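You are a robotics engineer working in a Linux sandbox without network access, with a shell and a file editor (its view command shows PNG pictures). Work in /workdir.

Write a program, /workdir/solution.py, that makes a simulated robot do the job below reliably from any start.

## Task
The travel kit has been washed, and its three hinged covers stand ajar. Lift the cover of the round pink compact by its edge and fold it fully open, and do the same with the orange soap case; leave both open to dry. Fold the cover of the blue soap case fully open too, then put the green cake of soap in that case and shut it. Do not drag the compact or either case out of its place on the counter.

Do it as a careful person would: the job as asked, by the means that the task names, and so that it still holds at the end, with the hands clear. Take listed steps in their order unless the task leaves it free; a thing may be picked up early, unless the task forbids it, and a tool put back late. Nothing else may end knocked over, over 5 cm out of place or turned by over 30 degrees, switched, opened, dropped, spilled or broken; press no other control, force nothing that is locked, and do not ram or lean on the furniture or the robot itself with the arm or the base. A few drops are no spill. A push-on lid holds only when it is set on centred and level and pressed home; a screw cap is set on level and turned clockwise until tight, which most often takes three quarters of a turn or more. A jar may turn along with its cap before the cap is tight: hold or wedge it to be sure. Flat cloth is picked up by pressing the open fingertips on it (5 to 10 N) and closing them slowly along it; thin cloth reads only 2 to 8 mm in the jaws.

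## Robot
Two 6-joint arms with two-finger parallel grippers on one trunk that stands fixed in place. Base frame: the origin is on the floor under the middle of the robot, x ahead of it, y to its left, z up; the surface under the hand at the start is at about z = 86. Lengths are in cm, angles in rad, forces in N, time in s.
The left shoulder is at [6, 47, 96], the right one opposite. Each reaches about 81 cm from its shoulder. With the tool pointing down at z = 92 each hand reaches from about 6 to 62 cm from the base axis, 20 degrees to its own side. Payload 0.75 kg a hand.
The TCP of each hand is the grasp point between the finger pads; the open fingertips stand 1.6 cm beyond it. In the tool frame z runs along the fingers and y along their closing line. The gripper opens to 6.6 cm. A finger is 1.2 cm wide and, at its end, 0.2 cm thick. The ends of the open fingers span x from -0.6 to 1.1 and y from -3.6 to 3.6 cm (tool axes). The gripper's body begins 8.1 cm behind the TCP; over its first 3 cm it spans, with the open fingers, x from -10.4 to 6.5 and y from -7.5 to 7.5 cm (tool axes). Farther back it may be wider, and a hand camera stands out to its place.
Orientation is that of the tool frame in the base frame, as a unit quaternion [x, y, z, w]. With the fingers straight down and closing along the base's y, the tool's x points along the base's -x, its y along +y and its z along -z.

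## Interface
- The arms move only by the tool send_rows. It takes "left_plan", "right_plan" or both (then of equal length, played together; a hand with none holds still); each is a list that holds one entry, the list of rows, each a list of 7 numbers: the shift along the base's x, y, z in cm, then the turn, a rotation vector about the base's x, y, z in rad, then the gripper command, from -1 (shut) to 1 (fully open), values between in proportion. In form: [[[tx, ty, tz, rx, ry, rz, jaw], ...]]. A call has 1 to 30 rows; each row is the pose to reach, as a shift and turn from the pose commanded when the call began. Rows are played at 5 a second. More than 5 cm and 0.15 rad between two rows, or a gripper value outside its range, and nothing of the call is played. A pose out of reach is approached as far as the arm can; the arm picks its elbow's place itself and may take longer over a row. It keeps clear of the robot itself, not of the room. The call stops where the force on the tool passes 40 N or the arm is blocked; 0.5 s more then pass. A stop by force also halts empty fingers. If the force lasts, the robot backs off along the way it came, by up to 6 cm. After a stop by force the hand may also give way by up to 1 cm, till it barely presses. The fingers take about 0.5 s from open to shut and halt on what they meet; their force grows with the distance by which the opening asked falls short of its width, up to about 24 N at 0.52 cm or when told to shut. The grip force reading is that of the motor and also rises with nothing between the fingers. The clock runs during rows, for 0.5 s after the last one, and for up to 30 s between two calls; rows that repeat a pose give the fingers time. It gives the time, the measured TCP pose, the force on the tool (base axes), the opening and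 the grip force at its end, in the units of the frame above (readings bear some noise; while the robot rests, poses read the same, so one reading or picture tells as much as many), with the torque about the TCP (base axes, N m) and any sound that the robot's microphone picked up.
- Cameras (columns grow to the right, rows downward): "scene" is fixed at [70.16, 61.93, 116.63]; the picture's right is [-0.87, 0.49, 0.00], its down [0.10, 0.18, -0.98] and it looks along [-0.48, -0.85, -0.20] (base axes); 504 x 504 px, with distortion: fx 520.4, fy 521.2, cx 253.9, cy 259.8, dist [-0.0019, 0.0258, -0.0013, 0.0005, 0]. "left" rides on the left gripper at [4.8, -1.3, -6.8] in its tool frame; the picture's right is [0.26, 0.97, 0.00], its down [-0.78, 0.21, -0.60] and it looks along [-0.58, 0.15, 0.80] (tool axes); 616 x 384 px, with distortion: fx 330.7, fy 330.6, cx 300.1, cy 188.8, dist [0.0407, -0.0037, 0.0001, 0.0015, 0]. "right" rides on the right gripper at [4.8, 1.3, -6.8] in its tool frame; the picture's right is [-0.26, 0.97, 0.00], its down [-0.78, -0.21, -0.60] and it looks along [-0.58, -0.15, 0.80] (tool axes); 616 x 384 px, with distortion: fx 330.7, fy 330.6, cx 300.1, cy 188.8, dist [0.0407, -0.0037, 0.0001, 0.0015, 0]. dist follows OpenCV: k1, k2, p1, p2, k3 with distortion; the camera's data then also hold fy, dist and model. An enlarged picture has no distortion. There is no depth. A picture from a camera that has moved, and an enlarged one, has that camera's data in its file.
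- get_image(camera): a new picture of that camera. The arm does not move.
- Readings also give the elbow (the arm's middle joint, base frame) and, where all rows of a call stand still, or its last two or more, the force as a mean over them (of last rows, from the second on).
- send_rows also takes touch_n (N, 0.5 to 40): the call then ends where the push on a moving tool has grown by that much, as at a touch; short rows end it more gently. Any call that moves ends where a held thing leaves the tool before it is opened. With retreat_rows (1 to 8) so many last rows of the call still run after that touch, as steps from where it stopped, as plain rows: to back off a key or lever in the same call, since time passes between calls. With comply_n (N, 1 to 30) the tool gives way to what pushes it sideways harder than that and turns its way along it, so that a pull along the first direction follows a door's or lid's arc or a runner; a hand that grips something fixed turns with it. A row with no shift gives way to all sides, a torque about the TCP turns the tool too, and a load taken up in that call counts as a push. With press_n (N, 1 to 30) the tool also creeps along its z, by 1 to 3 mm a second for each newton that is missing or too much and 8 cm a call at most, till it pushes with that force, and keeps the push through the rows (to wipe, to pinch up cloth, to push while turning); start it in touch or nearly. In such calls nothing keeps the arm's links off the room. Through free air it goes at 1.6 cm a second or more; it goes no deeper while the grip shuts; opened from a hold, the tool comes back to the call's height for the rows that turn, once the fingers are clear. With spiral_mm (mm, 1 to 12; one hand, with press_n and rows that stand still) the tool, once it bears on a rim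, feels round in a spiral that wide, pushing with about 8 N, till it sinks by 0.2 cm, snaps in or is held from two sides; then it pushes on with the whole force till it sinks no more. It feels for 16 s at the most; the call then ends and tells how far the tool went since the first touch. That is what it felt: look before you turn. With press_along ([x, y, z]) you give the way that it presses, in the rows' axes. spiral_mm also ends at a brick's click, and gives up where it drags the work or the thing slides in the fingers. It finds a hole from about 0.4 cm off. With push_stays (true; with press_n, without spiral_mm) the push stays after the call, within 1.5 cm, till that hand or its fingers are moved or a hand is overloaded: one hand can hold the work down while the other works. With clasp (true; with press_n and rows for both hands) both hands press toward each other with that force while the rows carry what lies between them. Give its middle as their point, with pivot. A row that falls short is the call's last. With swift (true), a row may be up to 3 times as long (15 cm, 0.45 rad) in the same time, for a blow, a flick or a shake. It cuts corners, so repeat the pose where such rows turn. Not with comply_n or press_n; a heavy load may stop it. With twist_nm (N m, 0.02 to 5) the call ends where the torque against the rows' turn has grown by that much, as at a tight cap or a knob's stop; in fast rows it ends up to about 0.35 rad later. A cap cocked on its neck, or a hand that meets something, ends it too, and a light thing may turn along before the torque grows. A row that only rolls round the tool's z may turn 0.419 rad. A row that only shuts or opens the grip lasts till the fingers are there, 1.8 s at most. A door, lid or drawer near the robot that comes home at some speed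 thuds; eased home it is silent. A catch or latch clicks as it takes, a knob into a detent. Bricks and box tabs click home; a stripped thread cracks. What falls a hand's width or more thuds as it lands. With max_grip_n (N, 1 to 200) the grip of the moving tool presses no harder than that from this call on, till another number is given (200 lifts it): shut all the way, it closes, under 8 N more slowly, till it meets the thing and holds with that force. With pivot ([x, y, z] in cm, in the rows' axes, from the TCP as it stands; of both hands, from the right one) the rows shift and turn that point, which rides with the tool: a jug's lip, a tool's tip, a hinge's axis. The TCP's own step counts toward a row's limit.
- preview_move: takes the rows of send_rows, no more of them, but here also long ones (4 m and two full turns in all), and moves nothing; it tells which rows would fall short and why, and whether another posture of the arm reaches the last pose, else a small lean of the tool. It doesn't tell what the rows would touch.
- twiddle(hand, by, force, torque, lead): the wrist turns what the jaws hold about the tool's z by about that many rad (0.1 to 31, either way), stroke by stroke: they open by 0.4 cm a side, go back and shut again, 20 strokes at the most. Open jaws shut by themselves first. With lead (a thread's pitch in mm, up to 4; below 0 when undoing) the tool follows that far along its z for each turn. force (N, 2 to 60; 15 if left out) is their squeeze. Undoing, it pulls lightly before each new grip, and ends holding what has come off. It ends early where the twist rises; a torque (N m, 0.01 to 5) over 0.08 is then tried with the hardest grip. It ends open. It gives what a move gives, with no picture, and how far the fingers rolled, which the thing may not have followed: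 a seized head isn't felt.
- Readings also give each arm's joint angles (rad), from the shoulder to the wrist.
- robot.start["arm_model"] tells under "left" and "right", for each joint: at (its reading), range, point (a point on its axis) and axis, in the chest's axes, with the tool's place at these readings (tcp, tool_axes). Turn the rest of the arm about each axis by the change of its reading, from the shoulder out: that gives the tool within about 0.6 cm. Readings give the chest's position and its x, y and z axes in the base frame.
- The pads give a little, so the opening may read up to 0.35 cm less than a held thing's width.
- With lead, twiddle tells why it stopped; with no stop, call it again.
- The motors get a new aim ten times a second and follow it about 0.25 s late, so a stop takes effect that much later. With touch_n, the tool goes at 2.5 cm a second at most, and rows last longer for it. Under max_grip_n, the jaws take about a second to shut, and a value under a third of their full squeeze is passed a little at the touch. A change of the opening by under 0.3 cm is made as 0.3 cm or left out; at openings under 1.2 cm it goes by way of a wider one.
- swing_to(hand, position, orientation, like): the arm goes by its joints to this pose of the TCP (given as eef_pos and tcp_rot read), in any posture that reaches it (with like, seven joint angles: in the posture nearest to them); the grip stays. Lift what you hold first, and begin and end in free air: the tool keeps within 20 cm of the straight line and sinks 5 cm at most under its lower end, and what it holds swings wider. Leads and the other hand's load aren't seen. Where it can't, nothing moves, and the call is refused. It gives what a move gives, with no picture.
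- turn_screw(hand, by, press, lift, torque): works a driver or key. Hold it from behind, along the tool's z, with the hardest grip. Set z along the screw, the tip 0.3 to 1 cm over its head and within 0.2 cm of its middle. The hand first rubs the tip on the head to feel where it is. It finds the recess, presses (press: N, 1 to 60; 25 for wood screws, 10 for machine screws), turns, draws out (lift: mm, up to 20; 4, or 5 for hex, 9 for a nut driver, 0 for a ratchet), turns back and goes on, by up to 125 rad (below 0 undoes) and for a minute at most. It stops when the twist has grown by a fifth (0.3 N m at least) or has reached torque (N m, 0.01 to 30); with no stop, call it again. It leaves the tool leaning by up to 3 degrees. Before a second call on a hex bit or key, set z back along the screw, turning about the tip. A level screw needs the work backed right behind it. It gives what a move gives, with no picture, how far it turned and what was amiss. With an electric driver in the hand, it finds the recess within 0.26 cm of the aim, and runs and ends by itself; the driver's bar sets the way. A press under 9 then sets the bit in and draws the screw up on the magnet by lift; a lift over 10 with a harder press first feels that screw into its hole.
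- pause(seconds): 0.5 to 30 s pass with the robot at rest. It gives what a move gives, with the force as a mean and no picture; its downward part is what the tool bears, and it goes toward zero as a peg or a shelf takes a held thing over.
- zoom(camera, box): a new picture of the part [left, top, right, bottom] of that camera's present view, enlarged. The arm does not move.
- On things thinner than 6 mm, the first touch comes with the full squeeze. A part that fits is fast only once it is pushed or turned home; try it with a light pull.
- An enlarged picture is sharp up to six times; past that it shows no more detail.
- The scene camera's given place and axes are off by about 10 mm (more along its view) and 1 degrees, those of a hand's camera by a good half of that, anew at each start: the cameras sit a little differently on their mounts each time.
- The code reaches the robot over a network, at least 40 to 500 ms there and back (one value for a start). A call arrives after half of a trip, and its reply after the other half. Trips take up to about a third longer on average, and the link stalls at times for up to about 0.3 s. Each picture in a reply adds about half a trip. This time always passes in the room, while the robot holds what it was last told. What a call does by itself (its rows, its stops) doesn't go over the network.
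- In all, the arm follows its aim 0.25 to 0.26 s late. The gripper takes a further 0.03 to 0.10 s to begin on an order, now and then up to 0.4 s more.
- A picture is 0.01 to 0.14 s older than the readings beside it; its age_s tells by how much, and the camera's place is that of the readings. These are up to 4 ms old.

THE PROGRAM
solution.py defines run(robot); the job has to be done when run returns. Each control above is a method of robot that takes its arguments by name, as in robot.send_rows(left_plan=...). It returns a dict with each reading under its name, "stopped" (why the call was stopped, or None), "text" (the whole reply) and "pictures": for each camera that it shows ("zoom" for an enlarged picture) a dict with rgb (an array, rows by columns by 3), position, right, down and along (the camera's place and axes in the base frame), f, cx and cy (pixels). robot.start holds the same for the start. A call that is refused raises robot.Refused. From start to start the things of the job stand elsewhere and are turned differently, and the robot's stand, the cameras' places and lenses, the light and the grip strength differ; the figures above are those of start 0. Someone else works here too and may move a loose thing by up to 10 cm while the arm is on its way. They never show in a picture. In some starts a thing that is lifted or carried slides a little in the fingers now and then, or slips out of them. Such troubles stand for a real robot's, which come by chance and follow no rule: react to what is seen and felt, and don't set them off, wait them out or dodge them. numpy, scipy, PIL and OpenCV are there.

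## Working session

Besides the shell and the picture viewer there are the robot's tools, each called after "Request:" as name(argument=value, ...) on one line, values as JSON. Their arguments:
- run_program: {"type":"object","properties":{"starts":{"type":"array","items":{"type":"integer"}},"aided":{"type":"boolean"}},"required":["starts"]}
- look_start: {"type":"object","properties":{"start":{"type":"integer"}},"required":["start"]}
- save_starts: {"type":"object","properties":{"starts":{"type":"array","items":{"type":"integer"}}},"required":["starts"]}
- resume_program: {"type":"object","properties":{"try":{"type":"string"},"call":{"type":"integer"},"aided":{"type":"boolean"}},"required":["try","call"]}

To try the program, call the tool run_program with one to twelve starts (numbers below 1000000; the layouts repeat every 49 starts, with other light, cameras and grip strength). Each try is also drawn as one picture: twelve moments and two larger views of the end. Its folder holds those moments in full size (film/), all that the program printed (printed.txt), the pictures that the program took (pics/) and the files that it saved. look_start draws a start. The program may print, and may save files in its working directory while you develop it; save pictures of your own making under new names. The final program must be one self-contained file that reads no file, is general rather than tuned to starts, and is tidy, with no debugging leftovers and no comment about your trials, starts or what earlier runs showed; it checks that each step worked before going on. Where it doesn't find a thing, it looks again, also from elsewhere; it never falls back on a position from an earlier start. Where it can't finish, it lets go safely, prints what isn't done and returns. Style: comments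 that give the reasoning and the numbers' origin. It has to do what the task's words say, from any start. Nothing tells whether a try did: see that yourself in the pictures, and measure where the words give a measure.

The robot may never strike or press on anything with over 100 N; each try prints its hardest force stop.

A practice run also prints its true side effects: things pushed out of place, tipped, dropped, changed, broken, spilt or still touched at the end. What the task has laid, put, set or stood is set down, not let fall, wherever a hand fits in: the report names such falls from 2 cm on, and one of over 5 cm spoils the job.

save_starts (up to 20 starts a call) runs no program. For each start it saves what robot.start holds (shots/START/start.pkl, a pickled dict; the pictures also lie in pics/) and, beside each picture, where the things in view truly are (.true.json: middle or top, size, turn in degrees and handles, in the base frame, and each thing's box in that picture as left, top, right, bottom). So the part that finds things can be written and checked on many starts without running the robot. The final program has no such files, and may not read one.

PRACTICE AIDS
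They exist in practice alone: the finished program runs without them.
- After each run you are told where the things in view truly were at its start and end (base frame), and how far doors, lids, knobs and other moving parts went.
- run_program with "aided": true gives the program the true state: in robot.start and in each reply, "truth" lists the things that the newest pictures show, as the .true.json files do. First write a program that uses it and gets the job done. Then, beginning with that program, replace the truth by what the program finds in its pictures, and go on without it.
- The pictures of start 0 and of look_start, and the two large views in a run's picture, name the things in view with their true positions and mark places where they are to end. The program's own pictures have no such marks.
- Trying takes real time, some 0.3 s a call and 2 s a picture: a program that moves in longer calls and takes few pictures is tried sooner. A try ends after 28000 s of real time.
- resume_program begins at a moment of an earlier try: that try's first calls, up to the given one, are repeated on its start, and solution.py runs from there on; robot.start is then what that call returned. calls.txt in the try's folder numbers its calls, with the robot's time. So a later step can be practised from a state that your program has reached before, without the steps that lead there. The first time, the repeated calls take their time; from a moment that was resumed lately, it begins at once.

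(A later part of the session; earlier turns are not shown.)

```bash
cd /workdir; cat src/30_vision.py src/60_open.py src/64_shut.py
```

```text
# ---------------------------------------------------------------- pictures
# Things are measured by fitting their outline to the edge of their colour.

def inside(polygon, pixels, margin):
    """Which pixels lie in a convex polygon (in cv2.convexHull's order) or within a margin of it."""
    edge = np.roll(polygon, -1, 0) - polygon
    normal = np.c_[edge[:, 1], -edge[:, 0]] / (np.linalg.norm(edge, axis=1)[:, None] + 1e-9)
    return (pixels @ normal.T - (polygon * normal).sum(1)).max(1) < margin


def along_normals(image, pixels, normals, steps):
    where = pixels[:, None] + steps[None, :, None] * normals[:, None]
    return map_coordinates(image, [where[..., 1], where[..., 0]], order=1, mode="nearest")


def box_sums(profiles, width):
    """Means of the `width` samples up to, and of those after, each sample of the profiles' middle."""
    total = np.cumsum(profiles, 1)
    return ((total[:, width:-width] - total[:, :-2 * width]) / width,
            (total[:, 2 * width:] - total[:, width:-width]) / width)


def peak(values, index):
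    """Offset of the peaks at `index` in each row, from a parabola through their neighbours."""
    rows, index = np.arange(len(values)), np.clip(index, 1, values.shape[1] - 2)
    before, top, after = values[rows, index - 1], values[rows, index], values[rows, index + 1]
    return np.clip(0.5 * (before - after) / np.minimum(before - 2 * top + after, -1e-6), -1, 1)


def robust_step(slopes, offsets, scale, information, start):
    """The change of the parameters that best moves an outline by `offsets` pixels, under a prior
    centred on zero. Offsets far over `scale` count little. Also gives the outline's information."""
    step = np.zeros(len(start))
    for _ in range(6):
        # Neighbouring samples err alike, so each counts as if it were four times as uncertain.
        weights = 1 / (1 + ((offsets - slopes @ step) / scale) ** 2) / (2 * scale) ** 2
        gained = slopes.T @ (slopes * weights[:, None])
        step = np.linalg.solve(gained + information, slopes.T @ (weights * offsets) - information @ start)
    return step, gained


class View:
    """A picture of a hand camera. `place` and `axes` are set to the best known camera pose."""

    def __init__(self, picture, side, gap):
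        self.side, self.gap = side, gap
        self.focal = np.array([picture["f"], picture.get("fy", picture["f"])])
        self.centre = np.array([picture["cx"], picture["cy"]])
        self.distortion = picture.get("dist", np.zeros(5))
        place, mount = camera_mount(side)
        tool = axes(np.array(picture["right"]), np.array(picture["down"])) @ mount.T
        self.joints = inverse(side, np.array(picture["position"]) - tool @ place, tool)
        self.place, self.axes = place, mount

        # The counter is grey, so the nearly grey pixels give the colour cast.
        image = cv2.GaussianBlur(picture["rgb"].astype(np.float32), (0, 0), 0.7)
        some = image[::4, ::4].reshape(-1, 3)
        top = some.max(1)
        grey = some[(top > 50) & (top < 235) & (top - some.min(1) < 0.3 * top)]
        if len(grey) > 100:
            image /= np.median(grey / grey.mean(1, keepdims=True), axis=0).astype(np.float32)
        self.channels = red, green, blue = cv2.split(image)
        a, b = red - (green + blue) / 2, 0.866 * (green - blue)
        self.value = image.max(2)
        self.hue = np.degrees(np.arctan2(b, a))
        self.saturation = np.hypot(a, b) / (self.value + 12)  # the 12 keeps dark noise colourless
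        self.free = np.ones(self.value.shape, np.uint8)
        self.strengths = {}

    def strength(self, colour):
        """How strongly each pixel has this colour."""
        if colour not in self.strengths:
            off = np.abs((self.hue - colour.hue + 180) % 360 - 180)
            self.strengths[colour] = self.saturation * np.clip((colour.width + 12 - off) / 12, 0, 1)
        return self.strengths[colour]

    def mask(self, colour):
        return ((self.strength(colour) > colour.saturation) & (self.free > 0)).astype(np.uint8)

    def pixels(self, points):
        local = (points - self.place) @ self.axes
        flat = local[:, :2] / np.maximum(local[:, 2:], 0.3)
        r2 = np.minimum((flat ** 2).sum(1, keepdims=True), 2.5)
        k1, k2, p1, p2, _ = self.distortion
        skew = 2 * flat[:, :1] * flat[:, 1:] * [p1, p2] + (r2 + 2 * flat ** 2) * [p2, p1]
        return (flat * (1 + k1 * r2 + k2 * r2 ** 2) + skew) * self.focal + self.centre

    def ground(self, pixel, height):
        """The point at this height that a pixel shows, or None above the horizon."""
        ray = self.axes @ np.r_[(pixel - self.centre) / self.focal, 1]
        return self.place + ray * (height - self.place[2]) / ray[2] if ray[2] < -0.15 else None

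    def hull(self, solid):
        return cv2.convexHull(self.pixels(solid).astype(np.float32))[:, 0]

    def hide(self, solids):
        """Mark what lies behind these convex solids as unseen."""
        for solid in solids:
            polygon = np.round(self.hull(solid)).astype(np.int32)
            cv2.fillConvexPoly(self.free, polygon, 0)
            cv2.polylines(self.free, [polygon], True, 0, 9)

    def sees(self, pixels):
        size = np.array(self.free.shape[::-1])
        column, row = np.clip(np.round(pixels), 0, size - 1).astype(int).T
        return ((pixels > 4) & (pixels < size - 5)).all(1) & (self.free[row, column] > 0)

    def outline(self, solids):
        """Points every 4 pixels on the joint outline of convex solids, with outward normals in
        the picture and the number of their solid."""
        corners = [self.pixels(solid) for solid in solids]
        hulls = [cv2.convexHull(c.astype(np.float32), returnPoints=False)[:, 0] for c in corners]
        found = []
        for k, (solid, corner, first) in enumerate(zip(solids, corners, hulls)):
            second = np.roll(first, -1)
            edge = corner[second] - corner[first]
            length = np.linalg.norm(edge, axis=1) + 1e-9
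            run = np.r_[0, np.cumsum(length)]
            at = np.linspace(0, run[-1], int(np.clip(run[-1] / 4, 4, 500)), endpoint=False) + 1e-6
            i = np.searchsorted(run, at) - 1
            share = ((at - run[i]) / length[i])[:, None]
            points = solid[first[i]] * (1 - share) + solid[second[i]] * share
            keep = np.ones(len(at), bool)
            for other in set(range(len(solids))) - {k}:
                keep &= ~inside(corners[other][hulls[other]], self.pixels(points), 2.5)
            found.append(np.c_[points, edge[i, 1] / length[i], -edge[i, 0] / length[i], np.full(len(at), k)][keep])
        found = np.vstack(found)
        return found[:, :3], found[:, 3:5], found[:, 5]

    def slopes(self, points, normals, motions):
        """Pixels that outline points move along their normals, for a unit of each motion."""
        now = self.pixels(points)
        return np.array([((self.pixels(points + 1e-4 * m) - now) * normals).sum(1) / 1e-4 for m in motions]).T

    def colour_edges(self, colour, pixels, normals, reach):
        """Where along the normals a colour ends, and whether it does so at all."""
        steps = np.arange(-reach - 3, reach + 3.1, 0.5)
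        inner, outer = box_sums(along_normals(self.strength(colour), pixels, normals, steps), 5)
        drop = (inner - outer) / (inner + colour.saturation) * (inner > colour.saturation) * (outer < 0.7 * inner)
        drop *= 1 - 0.3 * (steps[5:-5] / (reach + 1)) ** 2  # of two edges, rather the nearer
        # Hue is blurred more than brightness: the steepest change nearby is the exact edge.
        rgb = np.stack([along_normals(channel, pixels, normals, steps) for channel in self.channels], -1)
        steep = np.linalg.norm(np.gradient(rgb, axis=1), axis=2)
        best = (steep * (np.abs(np.arange(len(steps)) - drop.argmax(1)[:, None] - 5.5) <= 3)).argmax(1)
        return steps[best] + 0.5 * peak(steep, best), drop.max(1) > 0.2


def rigid_motions(points, origin):
    return [*np.eye(3), *[np.cross(axis, points - origin) for axis in np.eye(3)]]


class Fit:
    """A thing's outline fitted to a view. `change` is how the thing appears moved from the frame
    (origin, heading) and cover angle that were expected: shift, turn vector, cover angle."""

    def __init__(self, view, thing, origin, heading, angle, spread):
        self.change, self.gained = np.zeros(7), np.zeros((7, 7))
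        self.quality = self.seen = self.length = 0.0
        prior, per_cm = np.linalg.inv(spread), view.focal[0] / np.linalg.norm(origin - view.place)
        for reach in (*np.geomspace(2 * per_cm, 3, 6).round(), 3):  # edges are sought up to 2 cm away
            place, frame = origin + self.change[:3], turn(self.change[3:6]) @ heading
            self.solids = [solid @ frame.T + place for solid in thing.solids(angle + self.change[6])]
            outlines = [(thing.colour, *view.outline(self.solids))]
            if thing.shape is Compact:  # glare can turn its rim white, but not the powder
                powder = view.outline([Compact.powder @ frame.T + place, self.solids[1]])
                outlines.append((BEIGE, *[column[powder[2] == 0] for column in powder]))
            edges = [(points, normals, part, *view.colour_edges(colour, view.pixels(points), normals, reach))
                     for colour, points, normals, part in outlines]
            points, normals, part, offsets, found = map(np.concatenate, zip(*edges))
            visible = view.sees(view.pixels(points))
            if visible.sum() < 20:
                self.quality = 0.0
                return
            found &= visible
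            swing = np.cross(frame[:, 1], points - place - frame @ thing.shape.hinge) * (part > 0)[:, None]
            slopes = view.slopes(points, normals, rigid_motions(points, place) + [swing])
            step, self.gained = robust_step(slopes[found], offsets[found], reach / 5, prior, self.change)
            self.change += step
            # Quality: the share of the visible outline that lies on an edge, to a pixel or 0.6 mm.
            misses = (offsets - slopes @ step)[found] / max(1, 0.06 * per_cm)
            self.quality = np.exp(-0.5 * misses ** 2).sum() / visible.sum()
            self.seen, self.length = visible.mean(), 4 * visible.sum() / per_cm


def guess_poses(view, thing, angles):
    """Likely poses of a thing in a view: for each patch of its colour, those headings and cover
    angles whose outline has that colour just inside it and not just outside."""
    mask = view.mask(thing.colour)
    _, _, stats, _ = cv2.connectedComponentsWithStats(cv2.morphologyEx(mask, cv2.MORPH_CLOSE, np.ones((5, 5))))
    guesses = []
    for left, top, width, height, area in sorted(stats[1:].tolist(), key=lambda s: -s[4])[:5]:
        middle = np.array([left + width / 2, top + height / 2])
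        spot = view.ground(middle, COUNTER + 2.5)
        if spot is None:
            continue
        per_cm = view.focal[0] / max((spot - view.place) @ view.axes[:, 2], 5)
        if not 8 < area / per_cm ** 2 < 220:  # cm2: from the compact's rim to an open case
            continue
        # A window of 24 cm round the patch, at 4 pixels a cm.
        scale = 4 / per_cm
        warp = np.c_[np.eye(2) * scale, 48 - middle * scale]
        window = cv2.warpAffine(cv2.GaussianBlur(mask.astype(np.float32), (0, 0), 0.4 / scale), warp, (96, 96))
        ranked = []
        for heading in np.arange(0, 360 if thing.shape.cover else 180, 15) * DEG:
            for angle in angles:
                hulls = [view.hull(solid @ about_z(heading).T + [*spot[:2], COUNTER]) * scale
                         for solid in thing.solids(angle)[:2]]
                corner = (np.vstack(hulls).min(0) + np.vstack(hulls).max(0)) / 2 - 36
                shape = np.zeros((72, 72), np.float32)
                for hull in hulls:
                    cv2.fillConvexPoly(shape, np.round((hull - corner) * 8).astype(np.int32), 1, shift=3)
                band = shape - cv2.blur(shape, (7, 7))
                _, match, _, at = cv2.minMaxLoc(cv2.matchTemplate(window, band, cv2.TM_CCORR))
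                shift = (np.array(at) - warp[:, 2] - corner) / scale
                moved = view.ground(middle + shift, COUNTER + 2.5)
                if moved is not None:
                    ranked.append((match / np.linalg.norm(band), np.r_[moved[:2], heading, angle]))
        chosen = []
        for _, pose in sorted(ranked, key=lambda r: -r[0]):
            if len(chosen) < 5 and all(np.abs(wrap(pose[2:] - other[2:])).max() > 25 * DEG for other in chosen):
                chosen.append(pose)
        guesses += chosen
    return guesses


# The last 4 cm of a finger as the hand camera sees it: tip and back corners in the tool frame.
FINGER_END = np.array([[x, y, z] for z, xs, ys in ((1.6, (0.69, -0.3), (0.02, 0.17)), (-2.4, (1.5, -1.72), (0.4, 1.9)))
                       for x in xs for y in ys])


def fit_fingers(view, spread):
    """The camera's error on its mount (shift, turn vector), from the dark fingers' outline.
    Also gives its information and the share of the outline that fits."""
    light = np.clip(view.value / np.median(view.value[:200, 230:390]), 0, 0.8)
    place, mount = camera_mount(view.side)
    error, prior = np.zeros(6), np.linalg.inv(spread)
    for reach in (50, 40, 25, 15, 8, 5, 3, 3):
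        view.place, view.axes = place + error[:3], turn(error[3:]) @ mount
        points, normals, _ = view.outline(both_fingers(FINGER_END, view.gap))
        keep = (points[:, 2] > -1.3) & view.sees(view.pixels(points))
        if keep.sum() < 20:
            return error, None, 0.0
        points, normals = points[keep], normals[keep]
        width = int(max(3, 0.6 * reach))
        steps = np.arange(-reach - width / 2, reach + width / 2 + 0.1, 0.5)
        inner, outer = box_sums(along_normals(light, view.pixels(points), normals, steps), width)
        best, found = (outer - inner).argmax(1), (outer - inner).max(1) > 0.06
        offsets = steps[best + width] + 0.25 + 0.5 * peak(outer - inner, best)
        slopes = -view.slopes(points, normals, rigid_motions(points, view.place))
        step, gained = robust_step(slopes[found], offsets[found], reach / 5, prior, error)
        error += step
    return error, gained, np.mean(found & (np.abs(offsets) < 1))


# ---------------------------------------------------------------- opening a cover
# The hinges are stiffer than the bases are heavy: a cover that is simply lifted tips its base.
# So one hand does both jobs. The shut fingers go in from the side; the lower one holds the base
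# down by its rim, and the upper one lifts the cover by its edge as they spread. The hand rolls
# so that neither finger slides on what it touches, for a sliding finger would drag the base.


class Stroke(NamedTuple):
    """One spreading of the fingers, on the +y side of a thing's frame."""
    held: tuple  # where the lower finger presses on the base
    lifted: tuple  # where the upper finger meets the cover's edge, from the hinge in the cover's frame
    backs: tuple  # how far behind their tips the two fingers touch
    across: tuple  # and where: 0.5 in their middle, 1 at their edge nearest the hinge
    until: float  # the greatest cover angle (degrees)
    bearings: range  # from where the hand may come (degrees): 0 is the front, 90 the side
    steady: float = 0  # up to this opening the hand does not roll
    overshoot: float = 0.3  # the fingers open this much past the hinge's stop, to cover errors of place


# A case takes two strokes: its slit is only wide enough at the front, and from there the fingers
# cannot spread all the way. The figures come from the shapes: the shut fingers pass the slit with
# 3 mm to spare, and the gripper's wide rail stays as high over the counter as can be. From the
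# front, the lower finger is braced against the wall, so the upper one may slide on the cover.
STROKES = {Case: [Stroke((-3.2, 0, 3.2), (-7.45, 0, 0.07), (1.2, 3.6), (0.5, 0.5), 62, range(0, 19, 6)),
                  Stroke((-3.0, 4.4, 3.2), (-6.55, 4.55, 0), (1.05, 2.85), (1, 0.55), 66, range(21, 74, 4)),
                  Stroke((-2.6, 4.7, 3.2), (-6.2, 4.85, 0), (0.9, 2.65), (1, 0.65), 62, range(70, 106, 4)),
                  Stroke((-3.2, 0, 3.2), (-2, 0, 0), (2.9, 0), (0.5, 0.5), 180, range(0, 7, 6), 4.2),
                  Stroke((-3.2, 1.2, 3.2), (-2, 0, 0), (2.9, 0), (1, 0.5), 180, range(14, 57, 7), 4.2),
                  Stroke((-1.9, 4.8, 3.2), (-4.3, 5, 0), (1.4, 3.4), (1, 1), 180, range(26, 125, 7)),
                  Stroke((-2.1, 4.8, 3.2), (-4.7, 5, 0), (1.2, 4.2), (1, 1), 180, range(26, 125, 7))],
           Compact: [Stroke((-1.1, 2.15, 1.0), (-4.1, 3.45, 0), (0, 2.6), (1, 1), 180, range(32, 100, 6), overshoot=0)]}
HOLD_DOWN = 13  # N on the base; with half of that, the fingers' taper squeezes it out from between them


@cache
def spread_poses(shape, stroke, flank, upper, bearing):
    """Poses (place, tool axes, opening, cover angle) of a stroke in the thing's frame. `flank` is
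    the side (+-y) that it works on and `upper` the finger (+-y) that lifts."""
    held = np.array(stroke.held) * [1, flank, 1]
    toward = np.array([-np.cos(bearing), flank * np.sin(bearing), 0.8])
    angles = np.arange(10, 170, 2) * DEG
    chords = np.array([shape.hinge + about_y(a) @ (np.array(stroke.lifted) * [1, flank, 1]) - held for a in angles])

    def contact(lifting, opening):
        high, low, _, outer = finger_section(stroke.backs[lifting])
        return np.array([(high + low) / 2 + (high - low) * (stroke.across[lifting] - 0.5) * upper * flank,
                         upper * (2 * lifting - 1) * (opening / 2 + outer), TIP - stroke.backs[lifting]])

    def pose(opening, angle):
        # The span between the fingers' contacts is the chord from the held place to the lifted one.
        span = contact(1, max(opening, stroke.steady)) - contact(0, max(opening, stroke.steady))
        reached = np.interp(np.linalg.norm(span), np.linalg.norm(chords, axis=1), angles)
        chord = np.array([np.interp(reached, angles, part) for part in chords.T])
        tool = axes(chord, toward) @ axes(span, -UP).T
        angle = reached if opening > stroke.steady or not stroke.steady else angle
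        place = held - tool @ contact(0, opening)
        # Where another part of the finger gets to the cover first, the cover is farther on.
        finger = both_fingers(FINGER, opening)[upper < 0] @ tool.T + place
        while from_cover(shape, finger, angle).min() < -0.05:
            angle += DEG
        return place, tool, opening, angle

    def poses(openings):
        found = [pose(0.0, 20 * DEG)]
        for opening in openings:
            found.append(pose(opening, found[-1][3]))
        return found

    # The gripper cannot step by under 0.3 cm, nor stop between shut and 1.2 cm.
    _, _, openings, results = zip(*poses(np.linspace(1.3, FULL_GAP, 15)))
    last = np.interp(min(stroke.until * DEG, shape.full_open), results, openings)
    last = min(last + stroke.overshoot * (stroke.until * DEG > shape.full_open), FULL_GAP)
    return poses(np.linspace(1.3, last, int((last - 1.3) / 0.36) + 1))


def opening_choices(thing, goal):
    """Strokes that fit under the cover as it stands, each from its widest opening that leaves a
    good slit (or else from shut), with their cost: a stroke off the middle turns the base."""
    def slit(place, tool, opening, angle):
        fingers = np.vstack(both_fingers(FINGER, opening)) @ tool.T + place
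        return from_cover(thing.shape, fingers, thing.pose[3]).min() if angle < thing.pose[3] else 0.0

    for stroke in STROKES[thing.shape]:
        if stroke.until * DEG > thing.pose[3] + 15 * DEG:
            for flank, upper, bearing in product((1, -1), (1, -1), stroke.bearings):
                poses = spread_poses(thing.shape, stroke, flank, upper, bearing * DEG)
                if goal < thing.shape.full_open:
                    poses = poses[:3] + [pose for pose in poses[3:] if pose[3] < goal]
                while len(poses) > 3 and slit(*poses[1]) > 0.45:
                    poses = poses[1:]
                if slit(*poses[0]) > 0.15:
                    place, tool, _, angle = poses[-1]
                    yield (shortfall(slit(*poses[0]), 0.6) + 0.06 * stroke.held[1],
                           [backed_off(poses[0]), *poses, backed_off((place, tool, 0.0, angle))], (STROKES[thing.shape].index(stroke), flank, upper, bearing))


# ---------------------------------------------------------------- shutting a cover
# With the soap in it, the base stays put under a push that is square to the cover; a push down on
# a cover that leans back would slide it. So a finger first gets behind the cover and brings it
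# over, and then the shut fingers press it home from above.

BROUGHT_OVER = 55 * DEG
# Places on the cover's outer face for the fingertip, from the hinge and 1 cm or more from its edges.
SPOTS = np.array([(-5.6, 0, 1.1), (-5, 3.3, 1.1), (-5, -3.3, 1.1), (-5.9, 3.7, 1.1), (-5.9, -3.7, 1.1)])
STANDOFF = 1.0  # the finger comes and goes this far from the cover


def push_poses(tool, opening, spot, start, until):
    """A stroke in which a finger, its tip over `spot` on the cover, pushes it without sliding on
    it. Gives how squarely it pushes (a cosine), or None if it would slip off or the hand would touch."""
    def outward(angle):
        return about_y(angle if until else angle / 2) @ UP  # past upright, a push from above will do

    fingers, finger = both_fingers(FINGER, opening), np.sign(tool[:, 1] @ outward(start))
    pushing = (fingers[int(finger < 0)] if opening else np.vstack(fingers)) @ tool.T
    place = Case.hinge + about_y(start) @ spot - tool @ (FINGERTIPS + [0, finger * opening / 2, 0]) + 3 * outward(start)
    angles = np.linspace(start, until, int((start - until) / (12 * DEG)) + 2)
    poses, square = [], 1.0
    for angle in angles:
        for _ in range(3 if poses else 6):
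            gaps = from_cover(Case, pushing + place, angle)
            place = place - gaps.min() * outward(angle)
        square = min(square, from_cover(Case, pushing + place + STANDOFF * outward(angle), angle).min() / STANDOFF)
        if abs(gaps.min()) > 0.1 or square < 0.7:
            return None
        poses.append((place, tool, opening, angle))
        lever = pushing[gaps.argmin()] + place - Case.hinge
        place = place + about_y(angles[1] - angles[0]) @ lever - lever
    first, last = [(place + STANDOFF * outward(angle), tool, opening, angle) for place, _, _, angle in (poses[0], poses[-1])]
    hand = hand_points(opening) @ tool.T
    for place, _, _, angle in [backed_off(end, share * APPROACH) for end in (first, last) for share in (0, 0.25, 0.5, 1)]:
        if min(from_cover(Case, hand + place, angle).min(), Case.base_distance(hand + place).min()) < 0.7:
            return None
    if min(Case.base_distance(hand + place).min() for place, *_ in poses) < 0.5:
        return None
    return square, [backed_off(first), first, *poses, last, backed_off(last)]


def shutting_choices(arms, thing):
    """Pushes on the cover as it stands, the handiest first, with their cost."""
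    start = thing.pose[3]
    until, openings, spots = (BROUGHT_OVER, (0, FULL_GAP), SPOTS) if start > BROUGHT_OVER + 25 * DEG else (0, [0], SPOTS[:1])
    middle, tools = Case.hinge + about_y(start) @ SPOTS[0], []
    for heading, pitch, roll in product(range(0, 360, 6), (15, 25, 35, 43, 51, 57, 62, 66, 69, 72, 76, 80), (-20, 0, 20, 160, 180, 200)):
        along = about_z(heading * DEG) @ about_y(np.pi - pitch * DEG) @ UP
        # The fingers close across the cover to hook it, and level to press it.
        tool = np.roll(axes(along, about_y(start) @ UP if until else np.cross(UP, along)), -1, 1) @ about_z((roll + 90) * DEG)
        for arm in arms:
            q = arm.joints(*thing.placed([(middle - 3 * along, tool)])[0])
            if joint_margin(q) > 0:
                tools.append((posture_cost(q) + 3 * shortfall(min(arm.room([q], 0.0, [thing])), SAFE_ROOM + 1), tool, (heading, pitch, roll)))
    for (_, tool, info), opening, spot in product(sorted(tools, key=lambda entry: entry[0]), openings, spots):
        found = push_poses(tool, opening, spot, start, until)
        if found:  # a push off the middle tends to turn the base
            yield 3 * (1 - found[0]) + 0.1 * abs(spot[1]), found[1], (*info, opening, spot[1], found[0])
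```

```bash
cd /workdir; cat dev.py devrun.py hist.py sm.py; ls runs/030_start29
```

```text
# ======== development hooks
import pickle as _pk, time as _time
import builtins as _bi
_F = open('dev.log', 'w')
def print(*a):
    _bi.print(*a, file=_F, flush=True)
    if str(a[0]).startswith('Stopped'): _bi.print(*a)
np.set_printoptions(precision=2, suppress=True, linewidth=200)
_CUR = []; _LOG = []; _ALL = []; _VIEWS = []; _T = {}; _N = [0]; _VERB = [False]; _JOB = []
def _truth_of(th):
    if th.pose is None or not _T.get('t'): return None
    nb = {Case: 'soap case', Compact: 'powder compact', Soap: 'cake of soap'}[th.shape]
    nl = {Case: 'soap case lid', Compact: 'compact lid', Soap: None}[th.shape]
    bs = [t for t in _T['t'] if t['name'] == nb]
    if not bs: return None
    b = min(bs, key=lambda t: np.hypot(*(np.array(t['centre'][:2]) - th.pose[:2])))
    ls = [t for t in _T['t'] if t['name'] == nl]
    a = min(ls, key=lambda t: np.linalg.norm(np.array(t['pivot']) - b['centre']))['now'] if ls else 0
    return [*b['centre'], b['yaw'], b['tilt'], a]
def _merge(new):
    old = _T.get('t') or []
    key = lambda t: np.array(t.get('pivot', t['centre'])[:2])
    keep = []
    for o in old:
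        same = [n for n in new if n['name'] == o['name']]
        if not same or (o['name'].startswith('soap case') and len(same) < 2 and np.linalg.norm(key(same[0]) - key(o)) > 10.5): keep.append(o)
    _T['t'] = list(new) + keep
class _Robot:
    def __init__(s, r): s.r = r; s.start = r.start; s.Refused = r.Refused; _T['t'] = r.start.get('truth')
    def __getattr__(s, n):
        def call(**k):
            r = getattr(s.r, n)(**k); _N[0] += 1
            if r.get('truth'): _merge(r['truth'])
            _ALL.append((_N[0], n, r.get('time_s'), r.get('truth')))
            if n == 'get_image': _T['pic'] = r['pictures'][k['camera']]
            if r.get('stopped'): print('  #%d STOP' % _N[0], r['stopped'])
            snd = [l for l in r['text'].split('\n') if 'sound' in l.lower() or 'heard' in l.lower()]
            if snd: snd.append(r.get('heard'))
            if snd: print('  #%d' % _N[0], snd)
            return r
        return call
_follow = Arm.follow
def _f(s, path, *a, **k):
    try: _follow(s, path, *a, **k)
    finally:
        _LOG.append((_N[0], s.side, s.aim.copy(), s.command.copy(), s.q.copy(), s.forwards.copy(), k.get('touching', False), s.extra_lag.copy(), s.reply[s.side + '_wrist_force'], s.reply[s.side + '_moment']))
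        if _VERB[0] or _CUR:
            e = forward(s.side, s.q)[0] - forward(s.side, s.aim)[0]
            print('#%d e%s' % (_N[0], np.round(e * 10).astype(int)), 'gap %.1f/%.1f' % (s.gap, s.opening), 'F%s' % np.round(s.reply[s.side + '_wrist_force']).astype(int), 'g%.0f' % s.reply[s.side + '_gripper_force'], *[' '.join('%g' % v for v in _truth_of(t) or []) + ' |' for t in _VERB[0] or _CUR])
Arm.follow = _f
_look = Arm.look
def _l(s):
    v = _look(s); v.n = _N[0]; _VIEWS.append(dict(n=_N[0], side=s.side, gap=v.gap, pic={**_T['pic'], 'rgb': None}, truth=_T['t'], state=s.world.state.copy(), poses=[t.pose for t in s.world.things])); v.rgb = _T['pic']['rgb']; v.k = len(_VIEWS) - 1
    return v
Arm.look = _l
_track = World.track
def _t(s, view, th, *a, **k):
    before = th.pose.copy(); f = _track(s, view, th, *a, **k)
    if view.k >= 8:
        print(' #%d %s %d' % (view.n, 'entry' if k else 'view', view.k), th.name[4:], 'q %.2f seen %.2f' % (f.quality, f.seen) if f else 'LOST', 'est', np.r_[th.pose[:2], th.pose[2:] / DEG - [90, 0]], 'chg', f.change[:3] if f else '', 'true', _truth_of(th))
        im = np.ascontiguousarray(view.rgb[..., ::-1]); o, h = th.frame()
        for u in view.pixels(view.outline([x @ h.T + o for x in th.solids(th.pose[3])])[0]):
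            if abs(u).max() < 2000: cv2.circle(im, tuple(np.round(u).astype(int)), 1, (0, 255, 255), -1)
        cv2.imwrite('ov%02d_%s.jpg' % (view.k, th.name.split()[1]), im)
    return f
World.track = _t
def _save():
    _pk.dump((_LOG, _VIEWS), open('log.pkl', 'wb')); _pk.dump(_ALL, open('all.pkl', 'wb'))
def _overlay(view, solids, tag):
    im = np.ascontiguousarray(view.rgb[..., ::-1])
    for u in view.pixels(view.outline(solids)[0]):
        if abs(u).max() < 2000: cv2.circle(im, tuple(np.round(u).astype(int)), 1, (0, 255, 255), -1)
    cv2.imwrite('ov%02d_%s.jpg' % (view.k, tag), im)
_SNAP = {}
def _snap():
    J = _JOB[0]; W = J.world
    _SNAP[_N[0]] = _pk.dumps((W.state, W.spread, [t.pose for t in W.things], [{k: v for k, v in a.__dict__.items() if k not in ('robot', 'world', 'reply')} for a in J.arms], None if J.working is None else J.working.side, _T['t']))
    _pk.dump(_SNAP, open('snap.pkl', 'wb'))
_measure = Job.measure
def _m(s, *a, **k):
    r = _measure(s, *a, **k); _snap(); return r
Job.measure = _m
def _restore(robot):
    import base64
    r = _Robot(robot); st, sp, poses, arms, w, _T['t'] = _pk.loads(base64.b64decode(_STATE)); _N[0] = _CALL
    class R: start = {s + '_joint angles': [0] * 7 for s in SIDES} | {s + '_finger_gap': 0 for s in SIDES}
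    J = Job(R); J.robot = r; _JOB.append(J); J.world.state, J.world.spread = st, sp; _VIEWS.extend([None] * 50)
    for t, p in zip(J.world.things, poses): t.pose = p
    for a, d in zip(J.arms, arms):
        a.__dict__.update(d); a.robot = r
        if a.side == w: J.working = a
    return J
def _inhand(J, arm, view, fit, origin, heading, tool):
    print(' #%d in hand %d q %.2f seen %.2f' % (view.n, view.k, fit.quality, fit.seen), fit.change[:3] @ tool, fit.change[3:6] @ tool / DEG); _overlay(view, fit.solids, 'hand')
_mc = Job.move_cover
def _mc2(s, th, g): _CUR[:] = [th]; _mc(s, th, g)
Job.move_cover = _mc2
_ps = Job.move_soap
def _ps2(s, into_case): _CUR[:] = [s.world.soap, s.world.blue]; return _ps(s, into_case)
Job.move_soap = _ps2
_lo = Job.leave_open
def _lo2(s): _CUR[:] = []; _lo(s)
Job.leave_open = _lo2
_run = run; _init = Job.__init__
def _i(s, r): _init(s, r); _JOB.append(s)
Job.__init__ = _i
def run(robot):
    try: _run(_Robot(robot))
    finally: _save()
"""hist.py RUNDIR : every change of the true poses, by call"""
import pickle,sys,glob,numpy as np
d=glob.glob('runs/'+sys.argv[1])[0];A=pickle.load(open(d+'/all.pkl','rb'));last={}
lo,hi=(int(sys.argv[2]),int(sys.argv[3])) if len(sys.argv)>3 else (0,9999)
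want=sys.argv[4] if len(sys.argv)>4 else ''
for n,f,t,T in A:
    for o in T or []:
        nm=o['name']
        if not any(k in nm for k in('soap','compact')): continue
        p=np.array(o.get('pivot',o['centre']));ks=[k for k in last if k[0]==nm]
        k=min(ks,key=lambda k:np.linalg.norm(last[k][0]-p),default=None)
        if k is None or (nm.startswith('soap case') and len(ks)<2 and np.linalg.norm(last[k][0]-p)>6): k=(nm,len(ks));last[k]=(p,o);continue
        p0,o0=last[k]
        if np.linalg.norm(p-p0)>0.45 or abs(o.get('now',0)-o0.get('now',0))>2 or abs((o.get('yaw',0)-o0.get('yaw',0)+180)%360-180)>3:
            if lo<=n<=hi and want in nm: print(n,f,t,k,o0['centre'],o0.get('now',o0.get('yaw')),'>',o['centre'],o.get('now',o.get('yaw')))
            last[k]=(p,o)
"""sm.py RUNPREFIX [starts] [-b]: one line per stroke (-b: only blue/soap/odd ones)"""
import sys,re,glob,numpy as np
a=[x for x in sys.argv[1:] if x[0]!='-']
for d in sorted(glob.glob('runs/%s_start*'%a[0]),key=lambda d:int(d.split('start')[1])):
    if a[1:] and d.split('start')[1] not in a[1:]: continue
    B=('\n'+open(d+'/dev.log').read()).split('\nplan ')[1:];out=[]
    for b in B:
        L=b.split('\n');mv=[l for l in L if l.startswith('#')]
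        T=[[[float(x) for x in p.split()] for p in re.sub(r'.* g\d+ ?','',l).split('|')[:-1]] for l in mv];T=[t for t in T if t and all(t)]
        h=re.sub(r'[\[\]]|\.(?=[\s\]])','',L[0]).replace('case ','').replace('pink ','').split();soap=h[0]=='soap'
        s='#%s %s %s %s'%(mv[0].split()[0][1:] if mv else '',h[0][:4],h[1][0],' '.join(h[3:] if soap else h[2:6] if len(h)<12 else h[2:7]))
        odd=False
        if T:
            t0,t1=np.array(T[0][-1]),np.array(T[-1][-1]);dd=np.hypot(*(t1-t0)[:2]);dy=(t1[3]-t0[3]+180)%360-180
            s+=' a%.0f>%.0f d%.1f y%.0f'%(t0[5],t1[5],dd,dy);tl=max(t[-1][4] for t in T)
            if tl>3: s+=' TILT%d'%tl
            odd=dd>0.8 or abs(dy)>6 or tl>3 or (abs(t1[5]-t0[5])<10 and not soap)
            if soap: s+=' soap@%s'%(np.array(T[-1][0])[:5]-np.r_[t1[:2],0,t1[3],0]).round(1).tolist()
            elif len(h)<12:
                ez=[int(re.search(r'e\[(.*?)\]',l)[1].split()[2]) for l in mv if ' g' in l and 'gap 6.6' not in l]
                if len(ez)>5: s+=' ez%d'%np.median(ez[3:-2])
        lost=len(re.findall(r'view \d+ .* LOST',b));el=len(re.findall(r'entry \d+ .* LOST',b))
        s+=' LOST%d'%lost*(lost>0)+' el%d'%el*(el>0)+' STOP%d'%b.count('STOP')*('STOP' in b)+' thud'*('thud' in b)
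        for l in L:
            if l.startswith(('carry','soap in','Stopped','blocked')): s+=' <%s>'%l[:70]
        if odd or lost or 'STOP' in s or '<b' in s or '<c' in s or '<S' in s or '-b' not in sys.argv: out.append(s)
    print(d[5:],len(B),'plans');print('\n'.join('   '+s for s in out)) if out else 0
all.pkl
calls.txt
dev.log
film
film.png
log.pkl
ov08_pink.jpg
ov09_pink.jpg
ov10_pink.jpg
ov11_orange.jpg
ov12_orange.jpg
ov13_orange.jpg
ov14_orange.jpg
ov15_orange.jpg
ov16_orange.jpg
ov17_blue.jpg
ov18_blue.jpg
ov19_blue.jpg
ov20_blue.jpg
ov21_blue.jpg
ov22_blue.jpg
ov23_blue.jpg
ov24_blue.jpg
ov26_blue.jpg
ov27_blue.jpg
ov28_blue.jpg
ov29_soap.jpg
ov30_soap.jpg
ov31_hand.jpg
ov32_soap.jpg
ov33_soap.jpg
ov34_soap.jpg
ov35_blue.jpg
ov36_blue.jpg
ov37_blue.jpg
ov38_blue.jpg
ov39_soap.jpg
ov40_soap.jpg
ov41_hand.jpg
ov43_blue.jpg
ov44_blue.jpg
ov45_blue.jpg
ov46_soap.jpg
ov47_soap.jpg
ov48_soap.jpg
pics
printed.txt
snap.pkl
solution.py
```

```bash
cd /workdir; awk '/plan soap/{f=1} f' runs/030_start29/dev.log | cut -c1-210 | head -90; cat runs/030_start29/printed.txt | tail
```

```text
plan soap right cost 0.02 [34. -8.]
#155 e[0 0 0] gap 6.6/6.6 F[12 -1  9] g0 36.8 -11.1 87.3 -128 0 0 | 49.4 5.3 87.6 -24 0 130 |
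#156 e[0 1 0] gap 6.6/6.6 F[ -9 -11  -3] g0 36.8 -11.1 87.3 -128 0 0 | 49.4 5.3 87.6 -24 0 130 |
 #157 view 29 soap q 0.91 seen 1.00 est [ 37.11 -11.04  52.49   0.  ] chg [-0.05 -0.07 -0.07] true [36.8, -11.1, 87.3, -128.0, 0, 0]
#158 e[-2  0  0] gap 6.6/6.6 F[-11 -10   0] g0 36.8 -11.1 87.3 -128 0 0 | 49.4 5.3 87.6 -24 0 130 |
 #159 entry 30 soap q 0.92 seen 0.88 est [ 37.02 -11.11  52.14   0.  ] chg [-0.11 -0.09 -0.08] true [36.8, -11.1, 87.3, -128.0, 0, 0]
#160 e[-1  0  0] gap 6.6/6.6 F[2 2 7] g0 36.8 -11.1 87.3 -128 0 0 | 49.4 5.3 87.6 -24 0 130 |
#161 e[0 0 1] gap 6.6/6.6 F[1 1 6] g0 36.8 -11.1 87.3 -128 0 0 | 49.4 5.3 87.6 -24 0 130 |
#163 e[-1  0 -2] gap 5.1/0.0 F[  0   1 -10] g13 36.7 -11.1 91.5 -128 0 0 | 49.4 5.3 87.6 -24 0 130 |
#164 e[ 0 -1 -1] gap 5.1/0.0 F[ -9 -14  -3] g13 33.7 -8 91.6 -91 0 0 | 49.4 5.3 87.6 -24 0 130 |
 #165 in hand 31 q 0.88 seen 0.85 [-0.01  0.05  0.15] [-0.42  0.45  0.98]
#166 e[ 0 -1 -1] gap 5.1/0.0 F[2 1 5] g12 33.7 -8 88.4 -91 0 0 | 49.4 5.3 87.6 -24 0 130 |
#167 e[0 0 0] gap 5.1/0.0 F[0 2 6] g13 33.7 -7.9 87.5 -91 0 0 | 49.4 5.3 87.6 -24 0 130 |
#169 e[1 0 0] gap 5.6/5.5 F[ 2  2 -8] g0 33.7 -7.9 87.3 -90 0 0 | 49.4 5.3 87.6 -24 0 130 |
#171 e[0 0 0] gap 6.6/6.6 F[ 0  1 -8] g0 33.7 -7.9 87.3 -90 0 0 | 49.4 5.3 87.6 -24 0 130 |
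#172 e[-1  0  2] gap 6.6/6.6 F[ 1  0 -8] g0 33.7 -7.9 87.3 -90 0 0 | 49.4 5.3 87.6 -24 0 130 |
#174 e[0 0 0] gap 6.6/6.6 F[1 2 6] g0 33.7 -7.9 87.3 -90 0 0 | 49.4 5.3 87.6 -24 0 130 |
#176 e[-1  1 -1] gap 6.6/6.6 F[ -8 -17 -10] g0 33.7 -7.9 87.3 -90 0 0 | 49.4 5.3 87.6 -24 0 130 |
 #173 view 32 soap q 0.96 seen 1.00 est [ 33.95  -7.91 -89.44   0.  ] chg [-0.01 -0.01  0.  ] true [33.7, -7.9, 87.3, -90.0, 0, 0]
 #175 view 33 soap q 0.94 seen 1.00 est [ 33.96  -7.94 -89.21   0.  ] chg [ 0.01 -0.07  0.03] true [33.7, -7.9, 87.3, -90.0, 0, 0]
 #177 view 34 soap q 0.89 seen 1.00 est [ 33.94  -7.91 -89.41   0.  ] chg [-0.04  0.08 -0.04] true [33.7, -7.9, 87.3, -90.0, 0, 0]
plan soap left cost 1.68 direct
#179 e[1 0 1] gap 6.6/6.6 F[11  0  6] g0 33.7 -7.9 87.3 -90 0 0 | 49.4 5.3 87.6 -24 0 130 |
#181 e[ 1  1 -1] gap 6.6/6.6 F[-9 14 -3] g0 33.7 -7.9 87.3 -90 0 0 | 49.4 5.3 87.6 -24 0 130 |
 #182 view 35 blue case LOST est [ 49.85   5.47 -23.94 129.31] chg  true [49.4, 5.3, 87.6, -24.0, 0, 130.0]
#183 e[0 1 1] gap 6.6/6.6 F[ -1   0 -10] g0 33.7 -7.9 87.3 -90 0 0 | 49.4 5.3 87.6 -24 0 130 |
#185 e[ 0  0 -1] gap 6.6/6.6 F[-6 11 -4] g0 33.7 -7.9 87.3 -90 0 0 | 49.4 5.3 87.6 -24 0 130 |
#187 e[0 0 0] gap 6.6/6.6 F[ 16 -12   5] g0 33.7 -7.9 87.3 -90 0 0 | 49.4 5.3 87.6 -24 0 130 |
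 #184 view 36 blue case q 0.65 seen 1.00 est [ 49.9    5.54 -24.08 128.26] chg [ 0.1   0.1  -0.03] true [49.4, 5.3, 87.6, -24.0, 0, 130.0]
 #186 view 37 blue case q 0.74 seen 0.87 est [ 49.86   5.49 -24.   129.01] chg [-0.09 -0.09 -0.  ] true [49.4, 5.3, 87.6, -24.0, 0, 130.0]
 #188 view 38 blue case q 0.75 seen 0.82 est [ 49.85   5.47 -24.02 129.33] chg [-0.07 -0.06 -0.04] true [49.4, 5.3, 87.6, -24.0, 0, 130.0]
#189 e[1 2 0] gap 6.6/6.6 F[ 13 -17   4] g0 33.7 -7.9 87.3 -90 0 0 | 49.4 5.3 87.6 -24 0 130 |
#190 e[1 0 0] gap 6.6/6.6 F[-12  17  -6] g0 33.7 -7.9 87.3 -90 0 0 | 49.4 5.3 87.6 -24 0 130 |
 #191 view 39 soap q 0.77 seen 1.00 est [ 33.99  -7.89 -89.81   0.  ] chg [0.15 0.15 0.04] true [33.7, -7.9, 87.3, -90.0, 0, 0]
#192 e[ 1  0 -1] gap 6.6/6.6 F[-10  19   0] g0 33.7 -7.9 87.3 -90 0 0 | 49.4 5.3 87.6 -24 0 130 |
 #193 entry 40 soap q 0.90 seen 0.69 est [ 34.02  -7.84 -90.11   0.  ] chg [0.04 0.06 0.02] true [33.7, -7.9, 87.3, -90.0, 0, 0]
#194 e[0 1 0] gap 6.6/6.6 F[-12  22  -2] g0 33.7 -7.9 87.3 -90 0 0 | 49.4 5.3 87.6 -24 0 130 |
#195 e[ 1  0 -1] gap 6.6/6.6 F[-12  22   0] g0 33.7 -7.9 87.3 -90 0 0 | 49.4 5.3 87.6 -24 0 130 |
#197 e[ 1  0 -4] gap 5.1/0.0 F[  0   2 -11] g13 33.8 -7.9 91.4 -90 0 0 | 49.4 5.3 87.6 -24 0 130 |
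#198 e[ 1  1 -2] gap 5.1/0.0 F[-18  20  -5] g12 49.6 5.5 91.6 -24 0 0 | 49.4 5.3 87.6 -24 0 130 |
 #199 in hand 41 q 0.74 seen 0.63 [-0.19  0.05 -0.21] [-0.69 -0.62 -3.13]
#200 e[ 0  0 -1] gap 5.1/0.0 F[ 4 -4  5] g13 49.5 5.4 89.9 -24 1 0 | 49.4 5.3 87.6 -24 0 130 |
#201 e[ 0  1 -2] gap 5.1/0.0 F[ 3 -4  6] g13 49.4 5.4 88.8 -24 1 0 | 49.4 5.3 87.6 -24 0 130 |
#203 e[-2  1 -4] gap 5.5/5.5 F[ -1   2 -11] g0 49.3 5.4 89.6 -24 0 0 | 49.3 5.3 89.5 -24 0 129.9 |
#205 e[ 0  0 -3] gap 5.5/6.6 F[ 19 -20  -1] g0 47.8 6.1 93.9 -24 0 0 | 47.8 6 93.8 -24 0 130 |
#206 e[ 0  1 -1] gap 5.5/6.6 F[-10  15  -6] g0 38.3 8.7 98.1 -24 0 0 | 38.3 8.6 98 -24 0 130 |
#208 e[ 2 -1 -1] gap 5.5/6.6 F[  1  -2 -11] g0 32.5 15.9 107.5 -43 16 0 | 38.6 15.8 87.6 -76 0 103.6 |
#210 e[-1  1 -1] gap 5.5/6.6 F[-12  20 -10] g0 34.4 6.2 101.9 -15 16 0 | 38.6 15.8 87.6 -76 0 103.6 |
#212 e[ 0  1 -1] gap 5.5/6.6 F[ 18 -14   7] g0 42 18.4 102 -72 16 0 | 38.6 15.8 87.6 -76 0 103.6 |
 #209 view 43 blue case LOST est [ 81.18 -16.14 178.92   9.46] chg  true [41.7, 19.1, 102.1, -72.0, 16, 130.0]
 #211 view 44 blue case LOST est [ 81.18 -16.14 178.92   9.46] chg  true [41.7, 19.1, 102.1, -72.0, 16, 130.0]
 #213 view 45 blue case q 0.67 seen 0.61 est [ 81.16 -16.09 178.73  12.49] chg [-0.02  0.05  0.  ] true [41.7, 19.1, 102.1, -72.0, 16, 130.0]
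#214 e[-1  0 -1] gap 5.5/6.6 F[ 10 -12   0] g0 38.9 8.3 98 -24 1 0 | 38.3 8.6 97.9 -24 1 130 |
soap in case 0.00 0.000
#215 e[ 0  0 -2] gap 5.5/6.6 F[  0  -1 -12] g0 32.9 15.5 107.2 -44 17 0 | 38.6 15.8 87.6 -76 0 103.6 |
#217 e[ 0  1 -2] gap 5.5/6.6 F[-12  21 -12] g0 34.5 6.2 101.8 -15 17 0 | 33.8 6.3 101.9 -15 17 130 |
#219 e[ 0  0 -1] gap 5.5/6.6 F[ 19 -15   7] g0 42 18.4 101.9 -72 17 0 | 41.7 19 102 -72 17 130 |
 #216 view 46 soap q 0.58 seen 1.00 est [ 70.01 -29.89 -55.59   0.  ] chg [ 0.14 -0.32  0.  ] true [42.0, 18.4, 101.9, -72.0, 17, 0]
 #218 view 47 soap LOST est [ 70.01 -29.89 -55.59   0.  ] chg  true [42.0, 18.4, 101.9, -72.0, 17, 0]
 #220 view 48 soap q 0.60 seen 1.00 est [ 69.95 -29.82 -57.04   0.  ] chg [-0.06  0.08 -0.04] true [42.0, 18.4, 101.9, -72.0, 17, 0]
Stopped: no hand can take the soap to the blue case. Not done: putting the soap in, shutting the blue case, checking the open covers.
#221 e[1 1 0] gap 5.6/6.6 F[12 -2  8] g0 27.8 46.9 111.8 1 25 0 | 38.6 15.8 87.6 -76 0 103.6 |
Stopped: no hand can take the soap to the blue case. Not done: putting the soap in, shutting the blue case, checking the open covers.
```

```bash
cd /workdir; for s in 33 43 48; do echo == $s; python3 hist.py 030_start$s 60 999 compact; python3 sm.py 030 $s | cut -c1-110; done; tail -22 runs/030_start11/dev.log | cut -c1-200 | grep -v '^#'
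```

```text
== 33
134 send_rows 272.7 ('compact lid', 0) [55.2, -19.7, 89.8] 125.0 > [54.4, -19.9, 89.8] 125.0
134 send_rows 272.7 ('powder compact', 0) [49.5, -19.9, 86.5] -87.0 > [48.6, -20.1, 86.5] -88.0
137 send_rows 277.1 ('compact lid', 0) [54.4, -19.9, 89.8] 125.0 > [53.7, -20.0, 89.8] 124.9
137 send_rows 277.1 ('powder compact', 0) [48.6, -20.1, 86.5] -88.0 > [48.0, -20.2, 86.5] -87.0
030_start33 8 plans
   #41 comp r 0 -1 -1 56 a50>125 d0.1 y3 ez10
   #62 oran l 0 -1 1 6 a30>61 d0.1 y0 ez8
   #83 oran l 3 1 1 0 a61>130 d0.2 y0 TILT5 ez9
   #103 blue r 1 1 1 65 a30>69 d0.2 y2 ez14
   #124 blue r 6 1 1 54 a69>130 d0.9 y-5 ez13
   #143 soap r 0.32 direct a130>130 d0.2 y0 soap@[-0.1, 0.0, 87.7, -1.0, 0.0] <soap in case 0.47 0.000>
   #169 blue r 204 57 180 6.6 0 a130>55 d0.0 y0
   #182 blue r 270 43 -20 0 0 a55>130 d27.6 y-159
== 43
106 send_rows 209.0 ('compact lid', 0) [50.5, -8.8, 89.8] 125.0 > [49.7, -11.1, 89.8] 124.7
106 send_rows 209.0 ('powder compact', 0) [44.7, -9.1, 86.5] -86.0 > [44.1, -10.1, 86.5] -100.0
030_start43 8 plans
   #24 comp r 0 -1 -1 62 a50>125 d0.1 y5 ez11
   #46 oran l 0 -1 1 6 a30>62 d0.1 y0 ez6
   #69 oran l 3 -1 1 6 a62>130 d0.1 y0 ez6
   #89 blue r 2 1 1 94 a30>70 d0.1 y3 ez19
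   #111 blue l 6 -1 -1 124 a70>130 d0.8 y-2 TILT4 ez13
   #132 soap l 0.86 direct a130>130 d0.3 y2 soap@[0.4, -0.2, 87.7, -179.0, 0.0] <soap in case 0.48 0.000>
   #157 blue l 240 57 20 0 0 a130>57 d0.0 y0
   #170 blue l 198 51 0 0 0 a57>130 d20.6 y-158
== 48
93 send_rows 187.2 ('powder compact', 0) [51.6, -10.0, 86.5] -86.0 > [51.8, -9.9, 87.3] -86.0
94 send_rows 188.4 ('compact lid', 0) [57.2, -9.7, 89.7] 125.0 > [58.3, -9.4, 89.0] 125.0
96 send_rows 194.5 ('powder compact', 0) [51.8, -9.9, 87.3] -86.0 > [51.8, -8.9, 86.5] -105.0
102 send_rows 203.7 ('compact lid', 0) [58.3, -9.4, 89.0] 125.0 > [56.4, -12.8, 89.8] 125.0
102 send_rows 203.7 ('powder compact', 0) [51.8, -8.9, 86.5] -105.0 > [51.7, -9.5, 86.5] -124.0
030_start48 10 plans
   #23 comp r 0 -1 -1 62 a50>125 d0.0 y4 ez13
   #44 oran l 0 -1 1 6 a30>61 d0.1 y0 ez7
   #65 oran l 3 1 1 0 a61>130 d0.1 y0 ez7
   #85 blue r 2 1 1 98 a30>66 d0.3 y1 ez21
   #106 blue r 6 1 1 117 a66>130 d0.9 y1 TILT6 ez21
   #127 soap r 0.12 42 -4 a130>130 d0.0 y0 soap@[-15.6, -10.7, 87.3, -180.0, 0.0] LOST1 el1
   #142 soap r 0.23 42 0 a130>130 d0.0 y0 soap@[-17.2, -9.3, 87.3, -161.0, 0.0]
   #166 soap l 2.63 direct a130>130 d0.4 y3 soap@[0.5, 0.1, 87.7, -184.0, 0.0] <soap in case 0.47 0.000>
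   #189 blue l 186 62 -20 6.6 0 a130>54 d0.0 y0
   #201 blue l 186 57 180 0 0 a54>130 d21.9 y-164
 #200 view 43 orange case q 0.93 seen 1.00 est [ 32.29   8.17 -89.85 112.01] chg [-0.    0.02  0.07] true [32.6, 8.1, 87.6, -90.0, 0, 111.1]
 #202 view 44 orange case q 0.75 seen 1.00 est [ 32.31   8.14 -89.83 111.6 ] chg [ 0.04 -0.03  0.06] true [32.6, 8.1, 87.6, -90.0, 0, 111.1]
 #204 view 45 orange case q 0.66 seen 1.00 est [ 32.29   8.15 -89.9  111.53] chg [-0.04  0.03  0.04] true [32.6, 8.1, 87.6, -90.0, 0, 111.1]
plan orange case left [3.   1.   1.   6.   1.57 0.13 2.3  0.02 0.21]
 #209 view 46 orange case q 0.77 seen 0.93 est [ 32.28   8.15 -89.9  111.64] chg [-0.01 -0.01  0.06] true [32.6, 8.1, 87.6, -90.0, 0, 111.1]
 #212 entry 47 orange case q 0.85 seen 0.43 est [ 32.28   8.15 -89.85 111.94] chg [-0.   -0.    0.01] true [32.6, 8.1, 87.6, -90.0, 0, 111.1]
sunk 0.10
 #225 view 48 orange case q 0.90 seen 0.91 est [ 32.34   8.25 -89.28 129.86] chg [ 0.   -0.01  0.06] true [32.6, 8.2, 87.6, -90.0, 0, 130.0]
```

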